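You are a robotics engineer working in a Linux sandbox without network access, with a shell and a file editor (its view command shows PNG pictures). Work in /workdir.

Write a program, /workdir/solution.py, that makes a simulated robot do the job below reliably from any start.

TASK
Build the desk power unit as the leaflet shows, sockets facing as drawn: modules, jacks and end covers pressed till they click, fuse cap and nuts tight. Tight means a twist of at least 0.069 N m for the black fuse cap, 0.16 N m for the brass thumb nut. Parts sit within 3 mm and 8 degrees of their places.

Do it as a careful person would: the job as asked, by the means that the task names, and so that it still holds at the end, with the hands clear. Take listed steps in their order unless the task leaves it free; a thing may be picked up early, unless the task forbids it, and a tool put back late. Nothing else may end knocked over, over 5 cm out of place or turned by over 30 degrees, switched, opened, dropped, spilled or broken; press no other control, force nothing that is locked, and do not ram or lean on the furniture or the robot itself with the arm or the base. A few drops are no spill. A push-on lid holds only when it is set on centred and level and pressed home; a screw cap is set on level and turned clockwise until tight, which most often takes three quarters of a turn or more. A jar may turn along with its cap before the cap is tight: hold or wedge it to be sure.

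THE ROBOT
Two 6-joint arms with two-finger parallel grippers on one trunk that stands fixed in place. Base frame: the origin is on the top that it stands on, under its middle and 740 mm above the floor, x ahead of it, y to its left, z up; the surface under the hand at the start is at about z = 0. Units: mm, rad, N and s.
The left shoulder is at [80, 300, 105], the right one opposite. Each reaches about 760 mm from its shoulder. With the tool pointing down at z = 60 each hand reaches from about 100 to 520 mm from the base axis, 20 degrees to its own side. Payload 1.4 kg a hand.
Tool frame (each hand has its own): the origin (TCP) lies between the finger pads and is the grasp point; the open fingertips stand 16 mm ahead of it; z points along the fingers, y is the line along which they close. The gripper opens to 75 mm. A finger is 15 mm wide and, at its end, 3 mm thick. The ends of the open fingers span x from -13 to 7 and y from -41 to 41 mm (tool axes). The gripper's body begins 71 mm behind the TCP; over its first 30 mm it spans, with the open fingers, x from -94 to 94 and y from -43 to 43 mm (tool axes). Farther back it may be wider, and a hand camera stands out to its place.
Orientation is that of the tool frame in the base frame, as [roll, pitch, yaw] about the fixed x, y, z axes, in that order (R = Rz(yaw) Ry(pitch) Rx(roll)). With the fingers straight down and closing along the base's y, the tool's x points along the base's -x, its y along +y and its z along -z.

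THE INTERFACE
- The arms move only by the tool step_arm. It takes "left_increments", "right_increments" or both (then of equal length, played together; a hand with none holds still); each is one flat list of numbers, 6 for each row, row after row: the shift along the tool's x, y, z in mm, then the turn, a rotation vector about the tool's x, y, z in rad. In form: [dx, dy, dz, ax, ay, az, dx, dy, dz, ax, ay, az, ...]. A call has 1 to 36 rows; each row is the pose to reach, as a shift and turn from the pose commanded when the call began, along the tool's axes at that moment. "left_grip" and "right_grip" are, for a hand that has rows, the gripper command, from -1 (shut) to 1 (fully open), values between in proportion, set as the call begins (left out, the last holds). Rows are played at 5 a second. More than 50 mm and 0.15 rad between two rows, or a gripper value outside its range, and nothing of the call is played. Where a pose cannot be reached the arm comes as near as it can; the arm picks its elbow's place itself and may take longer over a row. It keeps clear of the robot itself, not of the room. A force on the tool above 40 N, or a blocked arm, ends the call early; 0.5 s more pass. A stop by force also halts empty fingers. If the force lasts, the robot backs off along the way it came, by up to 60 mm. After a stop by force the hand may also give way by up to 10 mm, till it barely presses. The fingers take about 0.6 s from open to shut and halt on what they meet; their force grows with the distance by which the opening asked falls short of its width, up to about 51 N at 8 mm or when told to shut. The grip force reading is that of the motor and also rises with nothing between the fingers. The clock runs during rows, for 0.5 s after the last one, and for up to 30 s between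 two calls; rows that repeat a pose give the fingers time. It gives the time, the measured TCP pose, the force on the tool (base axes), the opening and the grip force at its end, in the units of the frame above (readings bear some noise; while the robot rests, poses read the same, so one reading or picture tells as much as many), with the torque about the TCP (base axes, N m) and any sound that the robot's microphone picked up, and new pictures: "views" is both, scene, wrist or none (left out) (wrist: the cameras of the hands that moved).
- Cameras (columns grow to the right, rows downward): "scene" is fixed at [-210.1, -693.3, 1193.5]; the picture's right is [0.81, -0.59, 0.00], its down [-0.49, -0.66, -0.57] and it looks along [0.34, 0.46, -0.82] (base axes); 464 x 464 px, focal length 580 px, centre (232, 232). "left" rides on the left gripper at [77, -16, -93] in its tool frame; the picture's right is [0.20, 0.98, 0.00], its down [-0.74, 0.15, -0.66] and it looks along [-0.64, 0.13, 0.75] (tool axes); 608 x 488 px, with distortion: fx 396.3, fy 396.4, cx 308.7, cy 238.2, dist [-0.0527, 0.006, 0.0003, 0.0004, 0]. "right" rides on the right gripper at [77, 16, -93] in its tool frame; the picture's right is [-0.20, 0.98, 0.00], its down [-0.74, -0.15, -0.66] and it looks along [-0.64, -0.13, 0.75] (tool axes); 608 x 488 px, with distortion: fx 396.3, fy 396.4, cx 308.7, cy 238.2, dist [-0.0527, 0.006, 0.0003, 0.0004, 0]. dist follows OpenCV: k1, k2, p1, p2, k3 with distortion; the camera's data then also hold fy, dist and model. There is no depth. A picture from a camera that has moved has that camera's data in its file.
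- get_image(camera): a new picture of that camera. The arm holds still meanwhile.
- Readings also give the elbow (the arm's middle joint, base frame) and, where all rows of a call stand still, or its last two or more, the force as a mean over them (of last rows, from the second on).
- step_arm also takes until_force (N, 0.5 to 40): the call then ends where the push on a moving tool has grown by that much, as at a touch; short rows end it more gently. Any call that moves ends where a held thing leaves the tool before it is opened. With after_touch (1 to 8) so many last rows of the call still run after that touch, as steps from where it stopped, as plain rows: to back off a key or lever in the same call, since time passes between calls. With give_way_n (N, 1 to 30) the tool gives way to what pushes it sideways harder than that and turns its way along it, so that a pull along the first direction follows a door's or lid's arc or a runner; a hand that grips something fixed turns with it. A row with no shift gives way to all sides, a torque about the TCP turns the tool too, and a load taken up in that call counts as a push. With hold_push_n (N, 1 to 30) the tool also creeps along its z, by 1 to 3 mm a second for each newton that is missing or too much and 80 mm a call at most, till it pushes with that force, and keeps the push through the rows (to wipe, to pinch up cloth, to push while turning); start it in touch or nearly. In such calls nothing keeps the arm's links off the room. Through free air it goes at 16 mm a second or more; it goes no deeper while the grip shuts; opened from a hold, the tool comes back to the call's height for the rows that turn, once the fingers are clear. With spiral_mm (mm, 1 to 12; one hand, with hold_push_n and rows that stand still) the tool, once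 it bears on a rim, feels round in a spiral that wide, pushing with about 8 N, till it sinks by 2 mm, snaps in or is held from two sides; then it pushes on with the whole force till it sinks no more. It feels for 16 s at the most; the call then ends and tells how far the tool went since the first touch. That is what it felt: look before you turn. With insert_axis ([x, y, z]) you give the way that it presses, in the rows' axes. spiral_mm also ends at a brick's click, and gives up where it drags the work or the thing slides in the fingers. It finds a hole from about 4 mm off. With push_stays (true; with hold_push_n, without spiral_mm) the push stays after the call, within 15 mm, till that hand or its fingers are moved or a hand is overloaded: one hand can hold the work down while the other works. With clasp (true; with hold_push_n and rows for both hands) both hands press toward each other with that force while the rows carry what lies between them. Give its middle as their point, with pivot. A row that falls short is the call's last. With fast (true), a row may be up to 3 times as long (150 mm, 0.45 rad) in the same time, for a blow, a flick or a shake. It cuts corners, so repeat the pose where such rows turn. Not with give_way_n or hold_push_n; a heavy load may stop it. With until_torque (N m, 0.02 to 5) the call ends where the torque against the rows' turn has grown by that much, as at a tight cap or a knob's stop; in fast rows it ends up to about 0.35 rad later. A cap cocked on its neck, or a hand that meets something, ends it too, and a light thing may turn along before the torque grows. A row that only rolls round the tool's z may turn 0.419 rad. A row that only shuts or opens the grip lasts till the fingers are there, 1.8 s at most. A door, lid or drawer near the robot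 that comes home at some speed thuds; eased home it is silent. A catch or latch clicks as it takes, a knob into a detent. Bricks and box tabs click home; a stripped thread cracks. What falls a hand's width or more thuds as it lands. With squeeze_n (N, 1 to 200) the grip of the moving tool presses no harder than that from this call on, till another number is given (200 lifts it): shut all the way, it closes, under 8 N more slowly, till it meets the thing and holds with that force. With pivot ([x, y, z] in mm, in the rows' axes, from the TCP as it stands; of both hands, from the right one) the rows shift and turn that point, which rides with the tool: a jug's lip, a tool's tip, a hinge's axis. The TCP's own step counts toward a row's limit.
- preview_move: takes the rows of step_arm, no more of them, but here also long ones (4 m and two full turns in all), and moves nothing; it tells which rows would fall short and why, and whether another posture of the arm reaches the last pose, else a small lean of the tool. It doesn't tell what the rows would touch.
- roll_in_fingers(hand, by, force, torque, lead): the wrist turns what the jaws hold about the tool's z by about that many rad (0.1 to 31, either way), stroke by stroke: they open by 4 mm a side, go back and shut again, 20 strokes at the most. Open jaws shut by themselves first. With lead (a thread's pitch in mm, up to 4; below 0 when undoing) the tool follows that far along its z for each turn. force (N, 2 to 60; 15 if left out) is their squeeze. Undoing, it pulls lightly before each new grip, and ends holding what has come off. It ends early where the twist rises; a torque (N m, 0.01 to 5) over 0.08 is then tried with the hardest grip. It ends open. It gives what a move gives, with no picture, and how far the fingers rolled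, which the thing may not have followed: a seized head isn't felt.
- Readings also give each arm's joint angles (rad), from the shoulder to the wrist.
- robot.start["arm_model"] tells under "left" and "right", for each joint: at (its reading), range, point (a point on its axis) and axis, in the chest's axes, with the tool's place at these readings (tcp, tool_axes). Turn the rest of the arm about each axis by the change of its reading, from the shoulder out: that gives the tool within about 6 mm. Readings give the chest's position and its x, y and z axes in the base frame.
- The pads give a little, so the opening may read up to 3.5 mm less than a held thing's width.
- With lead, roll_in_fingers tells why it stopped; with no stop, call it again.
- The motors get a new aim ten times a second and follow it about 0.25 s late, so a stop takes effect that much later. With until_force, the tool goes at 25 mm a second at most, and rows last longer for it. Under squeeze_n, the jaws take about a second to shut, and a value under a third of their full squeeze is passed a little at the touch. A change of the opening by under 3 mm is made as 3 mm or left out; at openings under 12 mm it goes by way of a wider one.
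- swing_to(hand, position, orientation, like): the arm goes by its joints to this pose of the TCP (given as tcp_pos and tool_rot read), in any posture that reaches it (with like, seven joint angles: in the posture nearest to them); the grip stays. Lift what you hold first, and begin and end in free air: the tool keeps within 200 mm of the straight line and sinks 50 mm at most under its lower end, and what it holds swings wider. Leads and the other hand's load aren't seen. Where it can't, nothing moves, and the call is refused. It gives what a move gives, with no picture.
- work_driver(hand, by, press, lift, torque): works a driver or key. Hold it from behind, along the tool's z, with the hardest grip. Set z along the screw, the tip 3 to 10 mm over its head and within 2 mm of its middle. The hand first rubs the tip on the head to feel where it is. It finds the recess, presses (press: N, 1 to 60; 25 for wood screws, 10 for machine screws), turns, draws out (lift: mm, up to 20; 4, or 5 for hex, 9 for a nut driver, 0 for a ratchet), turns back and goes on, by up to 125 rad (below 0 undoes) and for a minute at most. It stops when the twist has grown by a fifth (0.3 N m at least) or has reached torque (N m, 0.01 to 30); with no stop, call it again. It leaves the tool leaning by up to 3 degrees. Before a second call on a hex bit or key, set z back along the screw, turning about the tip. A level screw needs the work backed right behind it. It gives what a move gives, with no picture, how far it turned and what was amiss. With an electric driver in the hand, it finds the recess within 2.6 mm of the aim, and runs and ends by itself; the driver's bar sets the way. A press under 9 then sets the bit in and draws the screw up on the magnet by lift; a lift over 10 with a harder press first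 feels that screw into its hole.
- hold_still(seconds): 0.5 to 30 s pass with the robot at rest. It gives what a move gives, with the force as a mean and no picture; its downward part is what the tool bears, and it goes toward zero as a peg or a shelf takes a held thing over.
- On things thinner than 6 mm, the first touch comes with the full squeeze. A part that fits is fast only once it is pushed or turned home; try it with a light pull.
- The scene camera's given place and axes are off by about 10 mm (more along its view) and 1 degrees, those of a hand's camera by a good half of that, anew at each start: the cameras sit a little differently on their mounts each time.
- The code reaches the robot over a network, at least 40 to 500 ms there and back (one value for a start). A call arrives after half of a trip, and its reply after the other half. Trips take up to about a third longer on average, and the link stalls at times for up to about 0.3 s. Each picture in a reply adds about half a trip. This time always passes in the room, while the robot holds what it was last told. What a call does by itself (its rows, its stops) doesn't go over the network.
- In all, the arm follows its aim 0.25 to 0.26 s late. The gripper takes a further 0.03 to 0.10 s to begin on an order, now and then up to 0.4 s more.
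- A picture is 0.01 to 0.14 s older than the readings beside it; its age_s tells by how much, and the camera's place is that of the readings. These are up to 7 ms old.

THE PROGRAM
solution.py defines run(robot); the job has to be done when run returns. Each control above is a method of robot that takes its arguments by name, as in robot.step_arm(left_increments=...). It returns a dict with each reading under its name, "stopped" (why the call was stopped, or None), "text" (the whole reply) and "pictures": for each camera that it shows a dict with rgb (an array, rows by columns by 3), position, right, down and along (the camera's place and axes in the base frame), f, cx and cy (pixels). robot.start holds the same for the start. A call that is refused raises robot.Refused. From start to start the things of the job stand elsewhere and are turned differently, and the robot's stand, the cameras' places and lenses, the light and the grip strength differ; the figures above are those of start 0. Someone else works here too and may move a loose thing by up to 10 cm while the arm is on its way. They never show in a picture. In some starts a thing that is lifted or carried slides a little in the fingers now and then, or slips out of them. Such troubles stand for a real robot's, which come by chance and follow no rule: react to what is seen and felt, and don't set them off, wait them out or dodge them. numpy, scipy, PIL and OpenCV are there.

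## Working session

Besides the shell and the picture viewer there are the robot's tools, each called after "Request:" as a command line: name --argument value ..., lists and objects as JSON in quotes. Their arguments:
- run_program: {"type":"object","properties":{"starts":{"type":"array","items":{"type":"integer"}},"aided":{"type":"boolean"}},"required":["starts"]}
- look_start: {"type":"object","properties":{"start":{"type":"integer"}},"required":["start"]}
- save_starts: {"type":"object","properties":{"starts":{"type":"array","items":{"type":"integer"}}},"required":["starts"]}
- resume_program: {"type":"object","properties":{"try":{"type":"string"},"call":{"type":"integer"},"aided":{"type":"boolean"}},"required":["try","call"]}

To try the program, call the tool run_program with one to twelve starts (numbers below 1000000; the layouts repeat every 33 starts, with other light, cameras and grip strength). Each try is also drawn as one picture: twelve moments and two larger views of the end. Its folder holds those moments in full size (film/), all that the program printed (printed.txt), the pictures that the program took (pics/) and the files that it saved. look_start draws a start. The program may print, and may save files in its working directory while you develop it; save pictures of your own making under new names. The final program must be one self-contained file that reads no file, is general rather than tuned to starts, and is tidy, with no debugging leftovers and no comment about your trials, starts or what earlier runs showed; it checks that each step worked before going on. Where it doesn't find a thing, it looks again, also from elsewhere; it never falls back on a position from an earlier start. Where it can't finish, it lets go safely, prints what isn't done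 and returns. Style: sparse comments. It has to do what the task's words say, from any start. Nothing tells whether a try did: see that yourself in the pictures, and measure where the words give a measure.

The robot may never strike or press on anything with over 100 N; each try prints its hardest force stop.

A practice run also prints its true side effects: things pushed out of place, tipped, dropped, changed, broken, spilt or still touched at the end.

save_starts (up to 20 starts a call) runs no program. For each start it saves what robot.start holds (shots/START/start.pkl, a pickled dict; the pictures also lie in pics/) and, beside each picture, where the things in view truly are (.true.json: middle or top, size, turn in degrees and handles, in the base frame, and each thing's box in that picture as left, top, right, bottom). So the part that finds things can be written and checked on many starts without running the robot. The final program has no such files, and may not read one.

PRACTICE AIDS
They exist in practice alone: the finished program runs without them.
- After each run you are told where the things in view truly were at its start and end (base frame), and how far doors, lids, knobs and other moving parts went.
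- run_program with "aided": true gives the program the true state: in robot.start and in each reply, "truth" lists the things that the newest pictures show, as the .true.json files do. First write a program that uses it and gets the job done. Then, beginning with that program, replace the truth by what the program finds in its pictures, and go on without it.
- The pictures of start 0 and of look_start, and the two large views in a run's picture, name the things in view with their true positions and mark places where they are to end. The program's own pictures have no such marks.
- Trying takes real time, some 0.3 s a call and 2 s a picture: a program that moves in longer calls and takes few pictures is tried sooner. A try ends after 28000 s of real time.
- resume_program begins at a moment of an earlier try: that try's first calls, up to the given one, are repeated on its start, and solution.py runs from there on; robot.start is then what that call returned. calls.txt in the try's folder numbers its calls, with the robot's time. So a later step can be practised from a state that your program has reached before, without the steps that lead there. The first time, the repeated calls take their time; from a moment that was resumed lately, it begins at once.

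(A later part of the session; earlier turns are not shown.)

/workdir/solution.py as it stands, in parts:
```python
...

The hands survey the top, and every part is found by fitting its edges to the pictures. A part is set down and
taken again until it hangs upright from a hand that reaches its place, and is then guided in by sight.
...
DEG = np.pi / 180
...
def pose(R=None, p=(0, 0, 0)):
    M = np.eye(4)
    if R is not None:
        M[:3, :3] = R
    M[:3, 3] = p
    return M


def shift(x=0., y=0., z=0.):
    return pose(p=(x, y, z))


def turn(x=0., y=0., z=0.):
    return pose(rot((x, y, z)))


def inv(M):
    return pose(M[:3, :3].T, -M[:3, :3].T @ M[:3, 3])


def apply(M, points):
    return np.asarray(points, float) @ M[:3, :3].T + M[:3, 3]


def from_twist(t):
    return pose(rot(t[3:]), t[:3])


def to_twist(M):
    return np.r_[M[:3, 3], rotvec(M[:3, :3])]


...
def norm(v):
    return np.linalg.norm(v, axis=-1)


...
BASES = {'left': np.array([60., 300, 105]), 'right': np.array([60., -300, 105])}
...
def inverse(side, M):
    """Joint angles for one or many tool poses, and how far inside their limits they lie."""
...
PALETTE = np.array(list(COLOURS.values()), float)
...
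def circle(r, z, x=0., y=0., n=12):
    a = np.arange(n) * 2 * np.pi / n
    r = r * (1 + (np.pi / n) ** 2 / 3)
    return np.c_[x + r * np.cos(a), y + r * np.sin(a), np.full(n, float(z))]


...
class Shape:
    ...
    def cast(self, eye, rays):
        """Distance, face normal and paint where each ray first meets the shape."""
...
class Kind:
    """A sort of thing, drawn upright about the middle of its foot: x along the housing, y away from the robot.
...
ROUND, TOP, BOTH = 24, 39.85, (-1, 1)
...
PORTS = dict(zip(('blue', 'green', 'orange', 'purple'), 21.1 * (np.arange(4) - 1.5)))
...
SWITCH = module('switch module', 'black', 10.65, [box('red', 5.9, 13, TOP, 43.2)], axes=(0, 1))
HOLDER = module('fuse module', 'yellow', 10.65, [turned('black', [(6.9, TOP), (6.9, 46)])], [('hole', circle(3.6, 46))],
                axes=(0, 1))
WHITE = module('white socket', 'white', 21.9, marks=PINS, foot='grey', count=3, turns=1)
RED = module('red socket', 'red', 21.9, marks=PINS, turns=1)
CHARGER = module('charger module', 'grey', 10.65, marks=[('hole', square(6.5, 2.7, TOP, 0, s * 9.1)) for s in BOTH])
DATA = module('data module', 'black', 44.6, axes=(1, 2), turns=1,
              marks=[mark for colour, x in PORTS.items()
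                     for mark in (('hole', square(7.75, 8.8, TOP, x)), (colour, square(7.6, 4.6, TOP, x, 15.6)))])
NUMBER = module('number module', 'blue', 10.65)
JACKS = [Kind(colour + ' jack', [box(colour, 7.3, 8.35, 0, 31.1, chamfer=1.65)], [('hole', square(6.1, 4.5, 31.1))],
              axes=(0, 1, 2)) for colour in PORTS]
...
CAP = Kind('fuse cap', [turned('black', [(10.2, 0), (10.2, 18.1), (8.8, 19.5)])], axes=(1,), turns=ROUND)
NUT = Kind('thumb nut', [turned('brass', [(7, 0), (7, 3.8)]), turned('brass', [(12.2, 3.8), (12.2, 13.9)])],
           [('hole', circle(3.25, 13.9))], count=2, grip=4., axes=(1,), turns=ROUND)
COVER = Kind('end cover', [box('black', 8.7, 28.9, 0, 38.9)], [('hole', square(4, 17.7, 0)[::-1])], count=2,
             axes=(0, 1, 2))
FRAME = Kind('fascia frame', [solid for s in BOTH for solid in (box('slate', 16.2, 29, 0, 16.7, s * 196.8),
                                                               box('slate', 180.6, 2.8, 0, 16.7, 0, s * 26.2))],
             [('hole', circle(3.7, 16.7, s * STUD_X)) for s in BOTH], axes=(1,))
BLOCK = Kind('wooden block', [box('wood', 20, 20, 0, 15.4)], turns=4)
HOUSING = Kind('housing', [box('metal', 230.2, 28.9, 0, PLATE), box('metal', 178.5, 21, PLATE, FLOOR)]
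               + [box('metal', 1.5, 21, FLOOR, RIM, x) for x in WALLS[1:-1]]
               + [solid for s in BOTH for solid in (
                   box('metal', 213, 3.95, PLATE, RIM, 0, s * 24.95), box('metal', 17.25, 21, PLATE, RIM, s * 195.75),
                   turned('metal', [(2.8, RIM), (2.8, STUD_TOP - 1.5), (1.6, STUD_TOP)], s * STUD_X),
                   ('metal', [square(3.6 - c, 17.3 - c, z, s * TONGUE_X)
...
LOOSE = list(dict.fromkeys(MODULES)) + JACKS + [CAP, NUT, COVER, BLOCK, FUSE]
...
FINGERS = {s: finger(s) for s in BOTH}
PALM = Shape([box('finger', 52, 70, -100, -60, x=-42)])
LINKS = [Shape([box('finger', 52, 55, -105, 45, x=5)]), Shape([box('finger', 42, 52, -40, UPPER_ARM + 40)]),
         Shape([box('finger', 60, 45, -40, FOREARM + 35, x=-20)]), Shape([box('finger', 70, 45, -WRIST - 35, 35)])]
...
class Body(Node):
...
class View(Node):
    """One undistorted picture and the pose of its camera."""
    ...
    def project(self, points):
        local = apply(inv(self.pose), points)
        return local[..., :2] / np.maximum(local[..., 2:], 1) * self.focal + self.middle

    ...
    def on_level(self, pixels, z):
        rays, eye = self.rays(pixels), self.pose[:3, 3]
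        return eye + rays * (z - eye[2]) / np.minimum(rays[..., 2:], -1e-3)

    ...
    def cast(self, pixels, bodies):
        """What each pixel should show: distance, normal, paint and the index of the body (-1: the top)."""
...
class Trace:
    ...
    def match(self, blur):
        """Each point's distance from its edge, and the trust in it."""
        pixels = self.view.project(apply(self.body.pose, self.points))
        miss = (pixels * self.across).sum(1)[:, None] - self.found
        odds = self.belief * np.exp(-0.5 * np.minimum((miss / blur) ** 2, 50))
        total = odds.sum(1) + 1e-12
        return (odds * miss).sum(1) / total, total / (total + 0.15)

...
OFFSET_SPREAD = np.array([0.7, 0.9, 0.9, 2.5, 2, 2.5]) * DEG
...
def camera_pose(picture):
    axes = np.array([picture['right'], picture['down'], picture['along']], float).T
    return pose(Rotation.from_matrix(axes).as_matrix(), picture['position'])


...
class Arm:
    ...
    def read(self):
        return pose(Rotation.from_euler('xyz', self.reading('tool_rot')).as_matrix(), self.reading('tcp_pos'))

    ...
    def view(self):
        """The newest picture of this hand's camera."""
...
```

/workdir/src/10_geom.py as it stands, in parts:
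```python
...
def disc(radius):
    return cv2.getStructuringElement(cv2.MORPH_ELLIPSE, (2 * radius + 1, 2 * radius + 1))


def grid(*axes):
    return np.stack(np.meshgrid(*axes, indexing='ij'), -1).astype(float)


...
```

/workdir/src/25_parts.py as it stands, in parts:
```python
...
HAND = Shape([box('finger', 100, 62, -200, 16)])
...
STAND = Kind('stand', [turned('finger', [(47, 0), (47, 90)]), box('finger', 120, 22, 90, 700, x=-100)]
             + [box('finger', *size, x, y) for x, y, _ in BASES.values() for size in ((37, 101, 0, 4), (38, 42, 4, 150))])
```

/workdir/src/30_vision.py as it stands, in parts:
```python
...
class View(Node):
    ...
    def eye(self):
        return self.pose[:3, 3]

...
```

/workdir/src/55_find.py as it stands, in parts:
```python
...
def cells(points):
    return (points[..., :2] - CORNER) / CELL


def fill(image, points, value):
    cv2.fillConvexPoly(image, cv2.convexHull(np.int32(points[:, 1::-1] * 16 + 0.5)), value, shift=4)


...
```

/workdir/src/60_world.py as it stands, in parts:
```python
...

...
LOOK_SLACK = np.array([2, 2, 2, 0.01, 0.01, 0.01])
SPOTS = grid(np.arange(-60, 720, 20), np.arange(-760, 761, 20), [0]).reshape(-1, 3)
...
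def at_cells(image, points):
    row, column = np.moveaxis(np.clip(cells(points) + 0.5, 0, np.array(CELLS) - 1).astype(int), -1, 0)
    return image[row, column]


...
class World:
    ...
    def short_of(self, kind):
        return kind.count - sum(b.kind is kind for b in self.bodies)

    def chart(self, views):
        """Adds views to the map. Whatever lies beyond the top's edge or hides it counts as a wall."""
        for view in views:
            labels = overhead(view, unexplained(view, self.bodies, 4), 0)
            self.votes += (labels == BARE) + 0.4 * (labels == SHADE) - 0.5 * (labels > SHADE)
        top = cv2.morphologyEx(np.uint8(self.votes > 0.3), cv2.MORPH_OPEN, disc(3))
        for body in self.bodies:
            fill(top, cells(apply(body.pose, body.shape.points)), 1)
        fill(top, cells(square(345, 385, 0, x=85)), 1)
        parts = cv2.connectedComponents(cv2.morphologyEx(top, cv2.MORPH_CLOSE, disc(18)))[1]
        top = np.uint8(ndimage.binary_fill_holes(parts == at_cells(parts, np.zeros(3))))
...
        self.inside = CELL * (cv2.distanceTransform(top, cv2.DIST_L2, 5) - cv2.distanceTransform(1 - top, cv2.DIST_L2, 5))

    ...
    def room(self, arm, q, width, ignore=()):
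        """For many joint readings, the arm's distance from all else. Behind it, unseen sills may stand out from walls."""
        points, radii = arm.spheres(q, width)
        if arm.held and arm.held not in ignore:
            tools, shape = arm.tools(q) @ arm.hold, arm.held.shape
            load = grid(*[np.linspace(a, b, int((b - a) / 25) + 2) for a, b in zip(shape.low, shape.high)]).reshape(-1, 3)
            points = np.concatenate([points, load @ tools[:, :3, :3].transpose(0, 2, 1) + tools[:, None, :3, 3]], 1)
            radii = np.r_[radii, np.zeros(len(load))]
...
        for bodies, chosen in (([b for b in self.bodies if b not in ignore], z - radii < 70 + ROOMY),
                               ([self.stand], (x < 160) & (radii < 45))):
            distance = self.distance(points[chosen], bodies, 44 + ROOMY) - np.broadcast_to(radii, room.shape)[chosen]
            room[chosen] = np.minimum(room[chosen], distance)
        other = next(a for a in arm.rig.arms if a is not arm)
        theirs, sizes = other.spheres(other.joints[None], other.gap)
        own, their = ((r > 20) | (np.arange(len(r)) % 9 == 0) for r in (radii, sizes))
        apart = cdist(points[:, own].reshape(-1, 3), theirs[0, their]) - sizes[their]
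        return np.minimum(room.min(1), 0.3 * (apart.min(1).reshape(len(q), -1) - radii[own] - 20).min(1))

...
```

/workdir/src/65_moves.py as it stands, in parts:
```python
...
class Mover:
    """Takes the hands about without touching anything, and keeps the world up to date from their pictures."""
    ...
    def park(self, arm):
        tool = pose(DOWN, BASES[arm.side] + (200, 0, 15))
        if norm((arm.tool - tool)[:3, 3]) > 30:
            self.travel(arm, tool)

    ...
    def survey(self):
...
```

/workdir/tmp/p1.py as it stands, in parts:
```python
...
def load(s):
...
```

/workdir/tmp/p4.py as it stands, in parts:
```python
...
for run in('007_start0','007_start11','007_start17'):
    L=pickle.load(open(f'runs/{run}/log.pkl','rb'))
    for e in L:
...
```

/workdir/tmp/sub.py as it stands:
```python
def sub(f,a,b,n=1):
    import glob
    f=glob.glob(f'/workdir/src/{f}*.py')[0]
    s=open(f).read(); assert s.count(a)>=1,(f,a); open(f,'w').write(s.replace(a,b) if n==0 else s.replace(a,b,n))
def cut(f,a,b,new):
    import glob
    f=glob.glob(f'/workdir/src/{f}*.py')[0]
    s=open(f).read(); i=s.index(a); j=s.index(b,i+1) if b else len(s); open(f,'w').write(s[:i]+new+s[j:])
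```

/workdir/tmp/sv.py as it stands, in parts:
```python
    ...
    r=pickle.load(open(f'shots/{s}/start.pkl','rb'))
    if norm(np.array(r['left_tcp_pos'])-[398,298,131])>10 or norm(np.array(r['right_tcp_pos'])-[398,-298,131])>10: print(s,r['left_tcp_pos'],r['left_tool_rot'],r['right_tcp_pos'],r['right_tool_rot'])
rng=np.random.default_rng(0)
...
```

View /workdir/tmp/m.png

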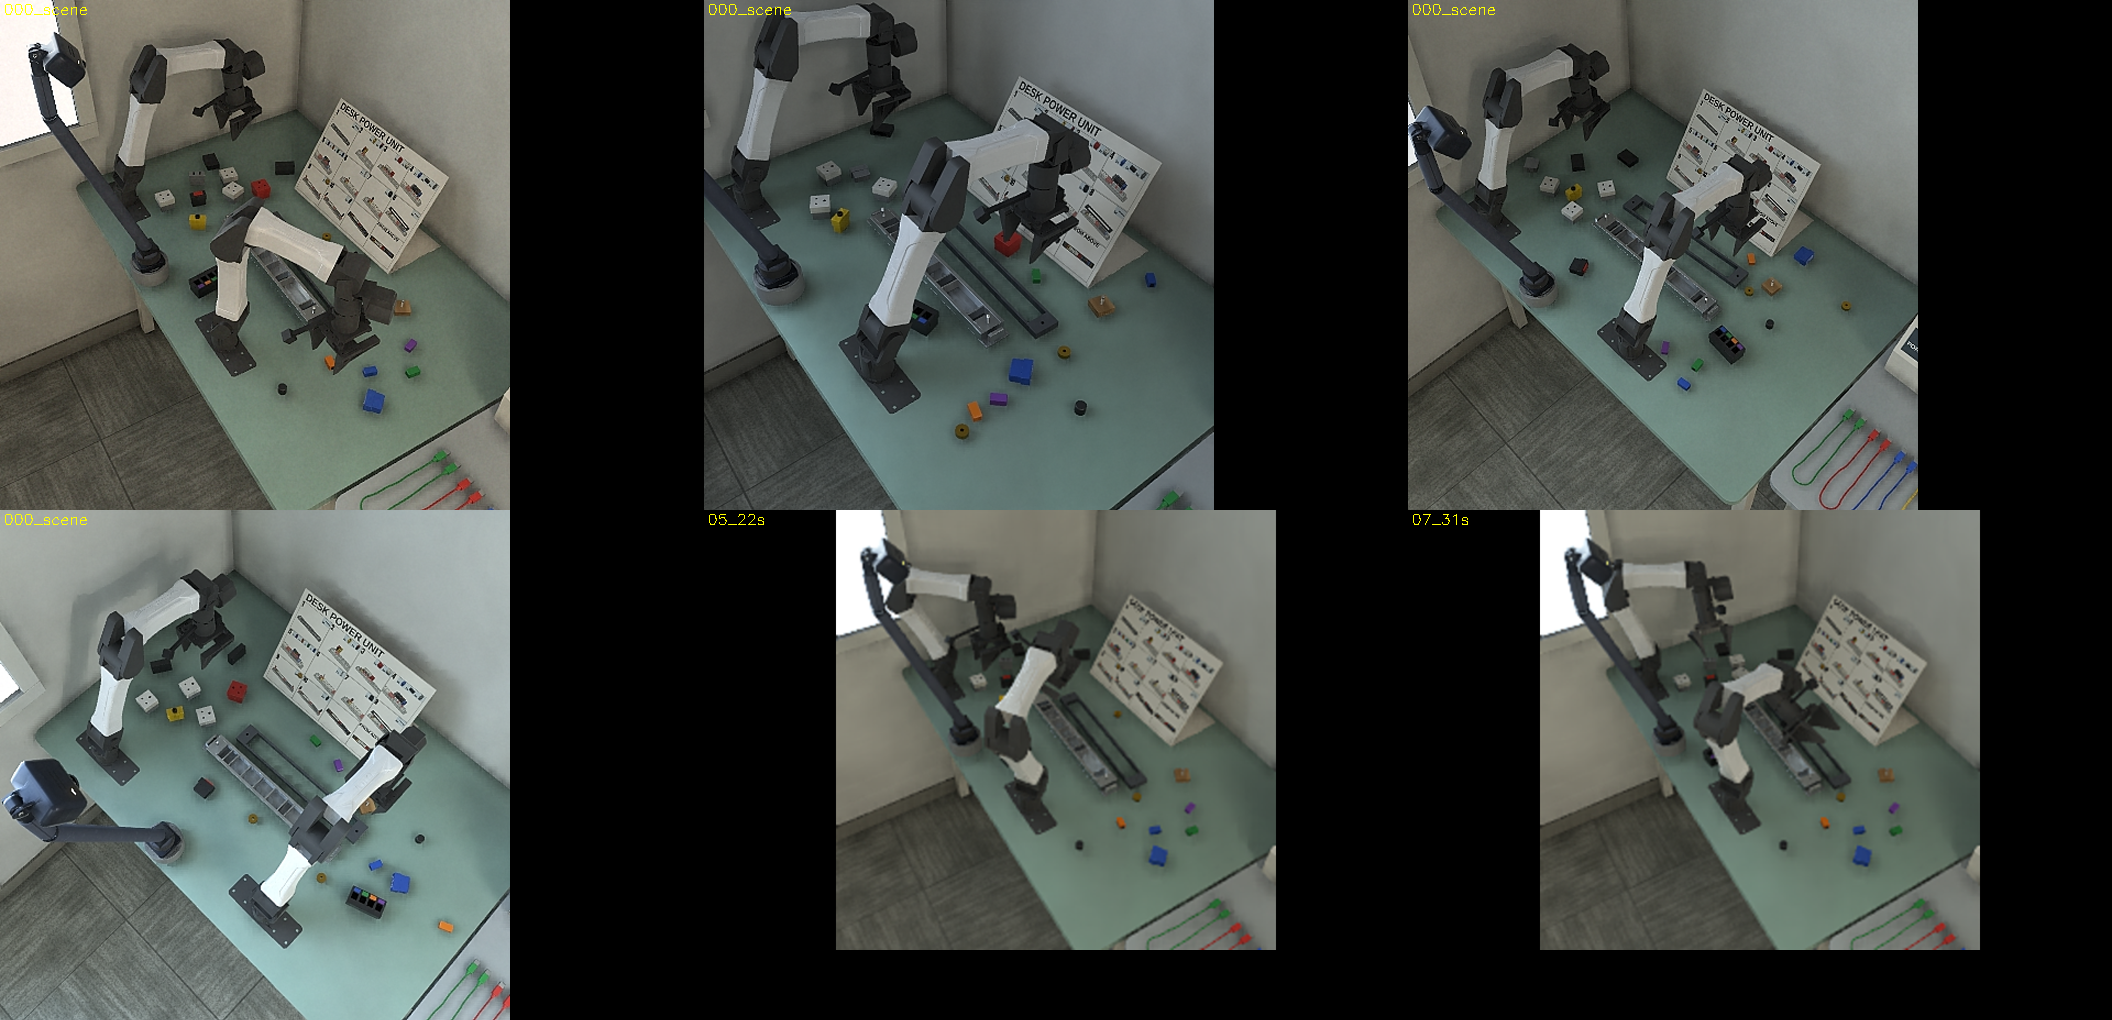

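```bash
cd /workdir && df -h . | tail -1 && python - <<'E'
exec(open('tmp/sub.py').read())
cut('60',"        room = (at_cells(self.inside, points) - radii)","        for bodies, chosen in","""        x, y, z = np.moveaxis(points, -1, 0)
        behind = np.clip(np.min([(220 - x) / 70, (np.abs(y) - 300) / 30, (z - 170) / 50], 0), 0, 1)
        room = 0.6 * (at_cells(self.inside, points) - radii - SILL * behind)
""")
sub('60',"ROOMY = 12.\n","ROOMY, SILL = 12., 70.\n")
sub('60',"points[..., 2] - radii < 70 + ROOMY","z - radii < 70 + ROOMY")
sub('60',"(points[..., 0] < 160)","(x < 160)")
sub('60',"the arm's distance from things; that from walls is scaled down, as sills stand out.","the arm's distance from all else. Behind it, unseen sills may stand out from walls.")
sub('60',"""        parts = cv2.connectedComponents(cv2.morphologyEx(top, cv2.MORPH_CLOSE, disc(18)))[1]
        top = np.uint8(ndimage.binary_fill_holes(parts == at_cells(parts, np.zeros(3))))
""","""        parts = cv2.connectedComponents(cv2.morphologyEx(top, cv2.MORPH_CLOSE, disc(18)))[1]
        top = np.uint8(ndimage.binary_fill_holes(parts == at_cells(parts, np.zeros(3))))
        row = int((130 - CORNER[0]) / CELL)
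        top[:row] |= top[row]
""")
E
cat > src/dev.py <<'E'


# ================= development harness
import pickle, time, os, sys, traceback, glob, resource
cv2.setNumThreads(1)
np.set_printoptions(precision=2, suppress=True, linewidth=200)
_G = globals()
def _named():
    d = {}
    for n, v in list(_G.items()):
        if isinstance(v, type) and v.__module__ == Kind.__module__: d['c' + n] = v
    ks = LOOSE + [HOUSING, FRAME, STAND]
    for k in ks: d['k' + k.name] = k; d['s' + k.name] = k.shape
    for s in BOTH: d[f'kf{s}'] = FINGERS[s]; d[f'sf{s}'] = FINGERS[s].shape
    for i, s in enumerate([PALM, HAND] + LINKS): d[f'sx{i}'] = s
    return d
def save_state(obj, path):
    ids = {id(v): n for n, v in _named().items()}
    class P(pickle.Pickler):
        def persistent_id(self, o): return 'robot' if isinstance(o, (Tap, Replay)) else ids.get(id(o))
    import gzip
    with gzip.open(path, 'wb', 1) as f: P(f).dump(obj)
def load_state(path, robot=None):
    d = _named(); d['robot'] = robot
    class U(pickle.Unpickler):
        def persistent_load(self, n): return d[n]
    import gzip
    return U(gzip.open(path, 'rb')).load()
def pack(r):
    r = dict(r); r['pictures'] = {k: dict(p, rgb=cv2.imencode('.png', np.uint8(p['rgb']))[1]) for k, p in r.get('pictures', {}).items()}
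    return r
def unpack(r):
    r = dict(r); r['pictures'] = {k: dict(p, rgb=cv2.imdecode(p['rgb'], 1)) for k, p in r['pictures'].items()}
    return r
def read_log(folder):
    L = []
    with open(folder + '/log.pkl', 'rb') as f:
        try:
            while True: L.append(pickle.load(f))
        except EOFError: return L
USUAL = ('time_s', 'left_', 'right_', 'left joints', 'right joints', 'chest ', 'picture', 'stops so far', 'truth')
class Tap:
    def __init__(s, robot, n=0):
        s.robot, s.start, s.n, s.Refused = robot, robot.start, n, robot.Refused
        s.f = open('log.pkl', 'wb'); pickle.dump((n, 'start', {}, pack(s.start)), s.f)
    def __getattr__(s, name):
        def call(**kw):
            try: r = getattr(s.robot, name)(**kw)
            except s.Refused as e:
                print('REFUSED', name, e); raise
            s.n += 1; pickle.dump((s.n, name, kw, pack(r)), s.f); s.f.flush()
            odd = [l for l in r['text'].split('\n') if not l.startswith(USUAL) and l.strip()]
            if odd: print(f'   [{s.n}]', ' | '.join(odd)[:400])
            return r
        return call
class Replay:
    class Refused(Exception): pass
    class End(BaseException): pass
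    def __init__(s, folder, n=None, last=1e9):
        s.L = {e[0]: e for e in read_log(folder)}; s.n = min(s.L) if n is None else n; s.start = unpack(s.L[s.n][3]); s.last = last
    def __getattr__(s, name):
        def call(**kw):
            s.n += 1
            if s.n not in s.L or s.n > s.last: raise s.End()
            return unpack(s.L[s.n][3])
        return call
def draw(view, traces, k=1, text=''):
    im = (255 * np.clip(view.rgb[..., ::-1] / 230, 0, 1) ** .7).astype(np.uint8)
    im = cv2.resize(im, None, fx=k, fy=k, interpolation=cv2.INTER_CUBIC)
    for t in traces:
        px = view.project(apply(t.body.pose, t.points)); tr = t.match(.9)[1] if hasattr(t, 'found') else np.ones(len(px))
        for p, w in zip(px, tr): cv2.circle(im, tuple(int(v) for v in ((p + .5) * k - .5) * 16), 14, (0, 255, 0) if w > .5 else (0, 0, 255), -1, cv2.LINE_AA, 4)
    im = im[::-1, ::-1].copy(); cv2.putText(im, text, (4, 16), 0, .5, (0, 255, 255), 1)
    return im
def tw(M): return to_twist(M) * [1, 1, 1, 57.3, 57.3, 57.3]
def checkpoint(b, tag=''):
    if isinstance(b.rig.robot, Tap):
        save_state(b, f'ck_{b.rig.robot.n}.pkl')
    print(f'== checkpoint {b.rig.robot.n} {tag} t={b.rig.reply["time_s"]} cpu={time.process_time():.0f} mem={resource.getrusage(0).ru_maxrss // 1024}')
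def resume(robot):
    """the state saved at the moment that robot.start shows"""
    best = None
    for f in sorted(glob.glob(open('/workdir/tmp/resume.txt').read().strip())):
        b = load_state(f); r = b.rig.reply
        d = sum(np.abs(np.array(r[k]) - robot.start[k]).sum() for k in ('left_tcp_pos', 'right_tcp_pos', 'time_s'))
        if best is None or d < best[0]: best = d, f, b
    d, f, b = best
    print('resume', f, round(d, 1))
    b.rig.robot = Tap(robot, int(f.split('_')[-1][:-4])); b.rig.reply = robot.start
    return b
E
cat > src/x3.py <<'E'


def run(robot):
    m = Mover(Tap(robot))
    try:
        views = m.survey()
        print('views', len(views), [(k.name, m.world.short_of(k)) for k in LOOSE[:-1] + [FRAME, HOUSING] if m.world.short_of(k)])
        for a in m.rig.arms: m.park(a); print(a.errors.value[:6] * OFFSET_SPREAD / DEG)
    except Exception: traceback.print_exc(file=sys.stdout)
    checkpoint(m)
E
cat > mk <<'E'
#!/bin/bash
cd /workdir; if [ -z "$1" ]; then cat src/[0-9]*.py > solution.py; else cat src/[0-9]*.py src/dev.py src/$1.py > solution.py; fi; python -m py_compile solution.py; rm -rf __pycache__
E
chmod +x mk
cat > tmp/lib.py <<'E'
import os
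os.environ['OMP_NUM_THREADS']=os.environ['OPENBLAS_NUM_THREADS']='1'
import pickle,glob,json,time,sys
for f in sorted(glob.glob('/workdir/src/[0-9]*.py'))+['/workdir/src/dev.py']: exec(compile(open(f).read(),f,'exec'))
def pose_of(r,h): return pose(Rotation.from_euler('xyz',r[h+'_tool_rot']).as_matrix(),r[h+'_tcp_pos'])
def sheet(ims,c,f='/workdir/tmp/m.png',k=1):
    ims=list(ims)
    while len(ims)%c: ims.append(ims[0]*0)
    g=np.vstack([np.hstack(ims[i:i+c]) for i in range(0,len(ims),c)])
    cv2.imwrite(f,cv2.resize(g,None,fx=k,fy=k,interpolation=cv2.INTER_AREA))
LC=np.uint8([(0,0,0),(110,140,110),(80,100,80),(50,50,50),(140,140,140),(255,255,255),(0,0,255),(0,128,255),(0,255,255),(0,255,0),(255,0,0),(255,0,200)])
def plan_view(w,text=''):
    im=np.zeros(CELLS+(3,),np.uint8);im[w.inside>0]=(70,90,70);im[(w.votes>.3)]+=np.uint8((40,50,40));im[(w.votes<-.3)&(w.inside<0)]=(0,0,70)
    for b in [w.stand]+w.bodies:
        for s,p in zip(b.shape.solids,b.shape.paints[b.shape.starts]): fill(im,cells(apply(b.pose,s)),tuple(PALETTE[p][::-1]*1.25))
    im=im[::-1,::-1][50:-50,40:-40].copy();cv2.putText(im,text,(4,26),0,1,(0,255,255),2)
    return im
E
cat > tmp/dry.py <<'E'
exec(open('tmp/lib.py').read())
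# kinematic stand-in that renders the model, for finding plain bugs
class Dry:
    class Refused(Exception): pass
    def __init__(s,start,bodies):
        s.start=s.r=pickle.load(open(f'shots/{start}/start.pkl','rb'));s.B=bodies;s.n=0
        s.mount={h:inv(pose_of(s.r,h))@camera_pose(s.r['pictures'][h]) for h in BASES};s.t=0
    def step_arm(s,views=None,**kw):
        r=dict(s.r,pictures={},stopped=None,text='');s.n+=1
        for h in BASES:
            if h+'_increments' not in kw: continue
            rows=np.reshape(kw[h+'_increments'],(-1,6));assert len(rows)<=36;s.t+=len(rows)*.2+.7
            P=[np.eye(4)]+[from_twist(t) for t in rows]
            for a,b in zip(P,P[1:]):
                d=to_twist(inv(a)@b);assert norm(d[:3])<50 and norm(d[3:])<.15,d
            M=pose_of(r,h)@P[-1];r[h+'_tcp_pos']=M[:3,3];r[h+'_tool_rot']=Rotation.from_matrix(M[:3,:3]).as_euler('xyz')
            if h+'_grip' in kw:r[h+'_finger_gap']=(kw[h+'_grip']+1)*37.5
            if views:
                p=dict(s.start['pictures'][h],dist=[0]*5);v=View(p,M@s.mount[h]);v.hand=[(FINGERS[k].shape,inv(s.mount[h])@shift(y=k*r[h+'_finger_gap']/2)) for k in BOTH]
                px=grid(np.arange(488),np.arange(608))[...,::-1].reshape(-1,2);o=[]
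                for c in np.array_split(px,20):
                    d,n,pa,ow=v.cast(c,s.B);col=PALETTE[pa]*(.8+n@(.05,.1,.2))[:,None];g=v.on_level(c,0);col[(ow<0)&((g[:,0]>700)|(g[:,1]>600)|(g[:,0]<-80))]=150;o.append(col)
                p['rgb']=np.uint8(np.vstack(o).reshape(488,608,3));r['pictures'][h]=p
        r['time_s']=s.t;s.r=r;return r
TR=pickle.load(open('tmp/truth.pkl','rb'))
NM={'cartridge fuse':BLOCK,'fascia frame':FRAME,'black switch module':SWITCH,'yellow fuse module':HOLDER,'white socket module':WHITE,'red socket module':RED,'grey charger module':CHARGER,'black data module':DATA,'blue number module':NUMBER,'black fuse cap':CAP,'brass thumb nut':NUT,'black end cover':COVER,**{c+' data jack':k for c,k in zip(PORTS,JACKS)}}
if __name__=='__main__':
    B=[Body(HOUSING,shift(283,0)@turn(z=-np.pi/2))]+[Body(NM[t['name']],shift(*t['centre'][:2])@turn(z=t['yaw']*DEG)@NM[t['name']].rests[int(t['tilt']>40)]) for t in TR[0]]
    m=Mover(Dry(0,B));V=m.survey();print(len(V),m.rig.reply['time_s'],[(k.name,m.world.short_of(k)) for k in LOOSE],time.process_time())
    for v in V:print(v.arm.side,inverse(v.arm.side,v.read)[0],v.eye,v.on_level(v.middle,0))
    sheet([draw(v,[]) for v in V],7,k=.35)
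E
time python tmp/dry.py
```

```text
/dev/vda        252G  2.5G   79G   4% /
30 119.00000000000001 [('switch module', 0), ('fuse module', 1), ('white socket', 0), ('red socket', 0), ('charger module', 0), ('data module', 0), ('number module', 0), ('blue jack', 0), ('green jack', 0), ('orange jack', 0), ('purple jack', 0), ('fuse cap', 0), ('thumb nut', 1), ('end cover', 2), ('wooden block', 0), ('fuse', 1)] 29.866223411
left [-1.17  0.21  1.34  1.38 -0.18  1.14] [ 60.99 -34.94 301.8 ] [278.61 -78.92   0.  ]
left [ 0.06 -0.24  1.85  1.23 -0.21  1.9 ] [361.12 193.72 312.31] [333.11 327.36   0.  ]
left [-0.43  0.02  1.92  1.03 -0.74  1.41] [255.22  56.84 293.5 ] [290.78  31.07   0.  ]
left [-0.86  0.33  1.49  0.83 -0.74  1.73] [ 225.   -101.41  324.6 ] [ 265.84 -177.62    0.  ]
left [-0.55  0.07  1.38  1.35 -0.28  1.71] [281.2    6.29 365.24] [393.43 117.9    0.  ]
left [-0.15 -0.16  1.73  1.33 -0.23  1.6 ] [308.56 126.81 314.68] [351.74 281.98   0.  ]
left [-1.21  0.78  0.92  1.12  0.7  -1.25] [332.81 -49.51 250.57] [ 417.93 -227.53   -0.  ]
right [ 0.07 -0.15  1.81  1.25  0.35 -1.34] [ 291.73 -144.46  303.17] [ 377.01 -256.56    0.  ]
right [ 0.92  0.55  1.3   1.06  0.86 -1.2 ] [189.12  90.93 281.1 ] [211.8  195.94   0.  ]
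right [ 0.87  0.23  1.4   1.19  0.33 -1.42] [183.69  64.97 309.11] [343.47  51.27   0.  ]
right [ 0.21  0.05  1.7   1.45  0.34 -1.56] [ 317.41 -104.22  281.15] [ 286.58 -223.31    0.  ]
right [-0.04 -0.36  2.12  1.21 -0.09 -1.73] [ 304.37 -200.05  216.18] [ 261.87 -399.54    0.  ]
right [ 0.79  0.09  1.61  0.83  0.01 -1.89] [277.44  77.5  308.51] [473.5  -26.26   0.  ]
right [ 0.51 -0.12  2.15  1.07 -0.91  1.86] [ 345.96 -291.03  290.26] [ 372.17 -342.76    0.  ]
right [ 0.27  0.79  0.97  1.48 -0.98  1.91] [ 559.03 -292.67  287.36] [ 529.63 -382.89    0.  ]
right [ 0.26  0.53  1.24  1.12 -0.61  1.4 ] [ 470.09 -334.6   267.68] [ 602.43 -277.24    0.  ]
left [-0.37  0.23  1.54  1.48  0.86 -1.75] [421.09 304.48 344.83] [411.69 360.44   0.  ]
right [-0.1  -0.13  2.01  1.32 -0.78  1.26] [ 228.55 -448.16  303.92] [ 307.07 -495.79    0.  ]
left [-0.18 -0.19  2.17  1.16  0.71 -1.85] [318.57 394.79 271.23] [305.39 394.6    0.  ]
left [-0.24 -0.44  2.24  1.31  0.64 -1.47] [224.12 403.25 284.62] [283.88 371.1    0.  ]
right [-0.52 -0.25  2.31  1.45 -0.8   1.14] [ 103.26 -468.63  275.14] [  87.73 -516.51    0.  ]
right [-0.18 -0.66  2.23  1.47 -0.37  1.29] [ 102.01 -440.24  269.1 ] [ 234.   -381.77    0.  ]
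left [ 0.41 -0.05  2.2   1.4   1.05 -0.79] [145.23 447.   283.54] [150.29 619.98   0.  ]
right [ 1.24 -0.32  2.09  1.39  0.55 -1.16] [ -20.97 -109.1   291.96] [ 32.92 -89.27   0.  ]
right [ 1.18  0.5   1.41  1.07  0.91 -0.98] [ 77.63  70.5  269.47] [ 61.49 203.4    0.  ]
left [ 0.23 -0.14  1.96  1.39  0.77 -1.74] [258.63 489.35 325.77] [242.52 505.19   0.  ]
left [-0.22  0.7   0.95  1.21 -0.32  1.26] [466.06  69.23 242.64] [579.47 155.19   0.  ]
right [-0.67  0.14  1.84  0.61  0.32 -1.87] [ 457.92 -450.62  257.28] [ 448.38 -549.96    0.  ]
left [-1.33  0.42  1.26  1.14 -0.54  1.59] [  21.07 -139.89  314.36] [  84.69 -180.74    0.  ]
right [-1.65 -0.17  1.81  1.4   0.27 -1.65] [ 172.65 -571.95  299.39] [  43.51 -532.19    0.  ]
real	0m30.256s
user	0m28.969s
sys	0m1.200s
```

```bash
cd /workdir && ./mk x3 && printf 'runs\nshots\ntmp/*.png\ntmp/*.pkl\ntmp/s*/\nstart0\n' > .gitignore && git add -A >/dev/null 2>&1 && git -c user.name=a -c user.email=a@b commit -qm survey; wc solution.py
```

```text
 1419  8725 70207 solution.py
```

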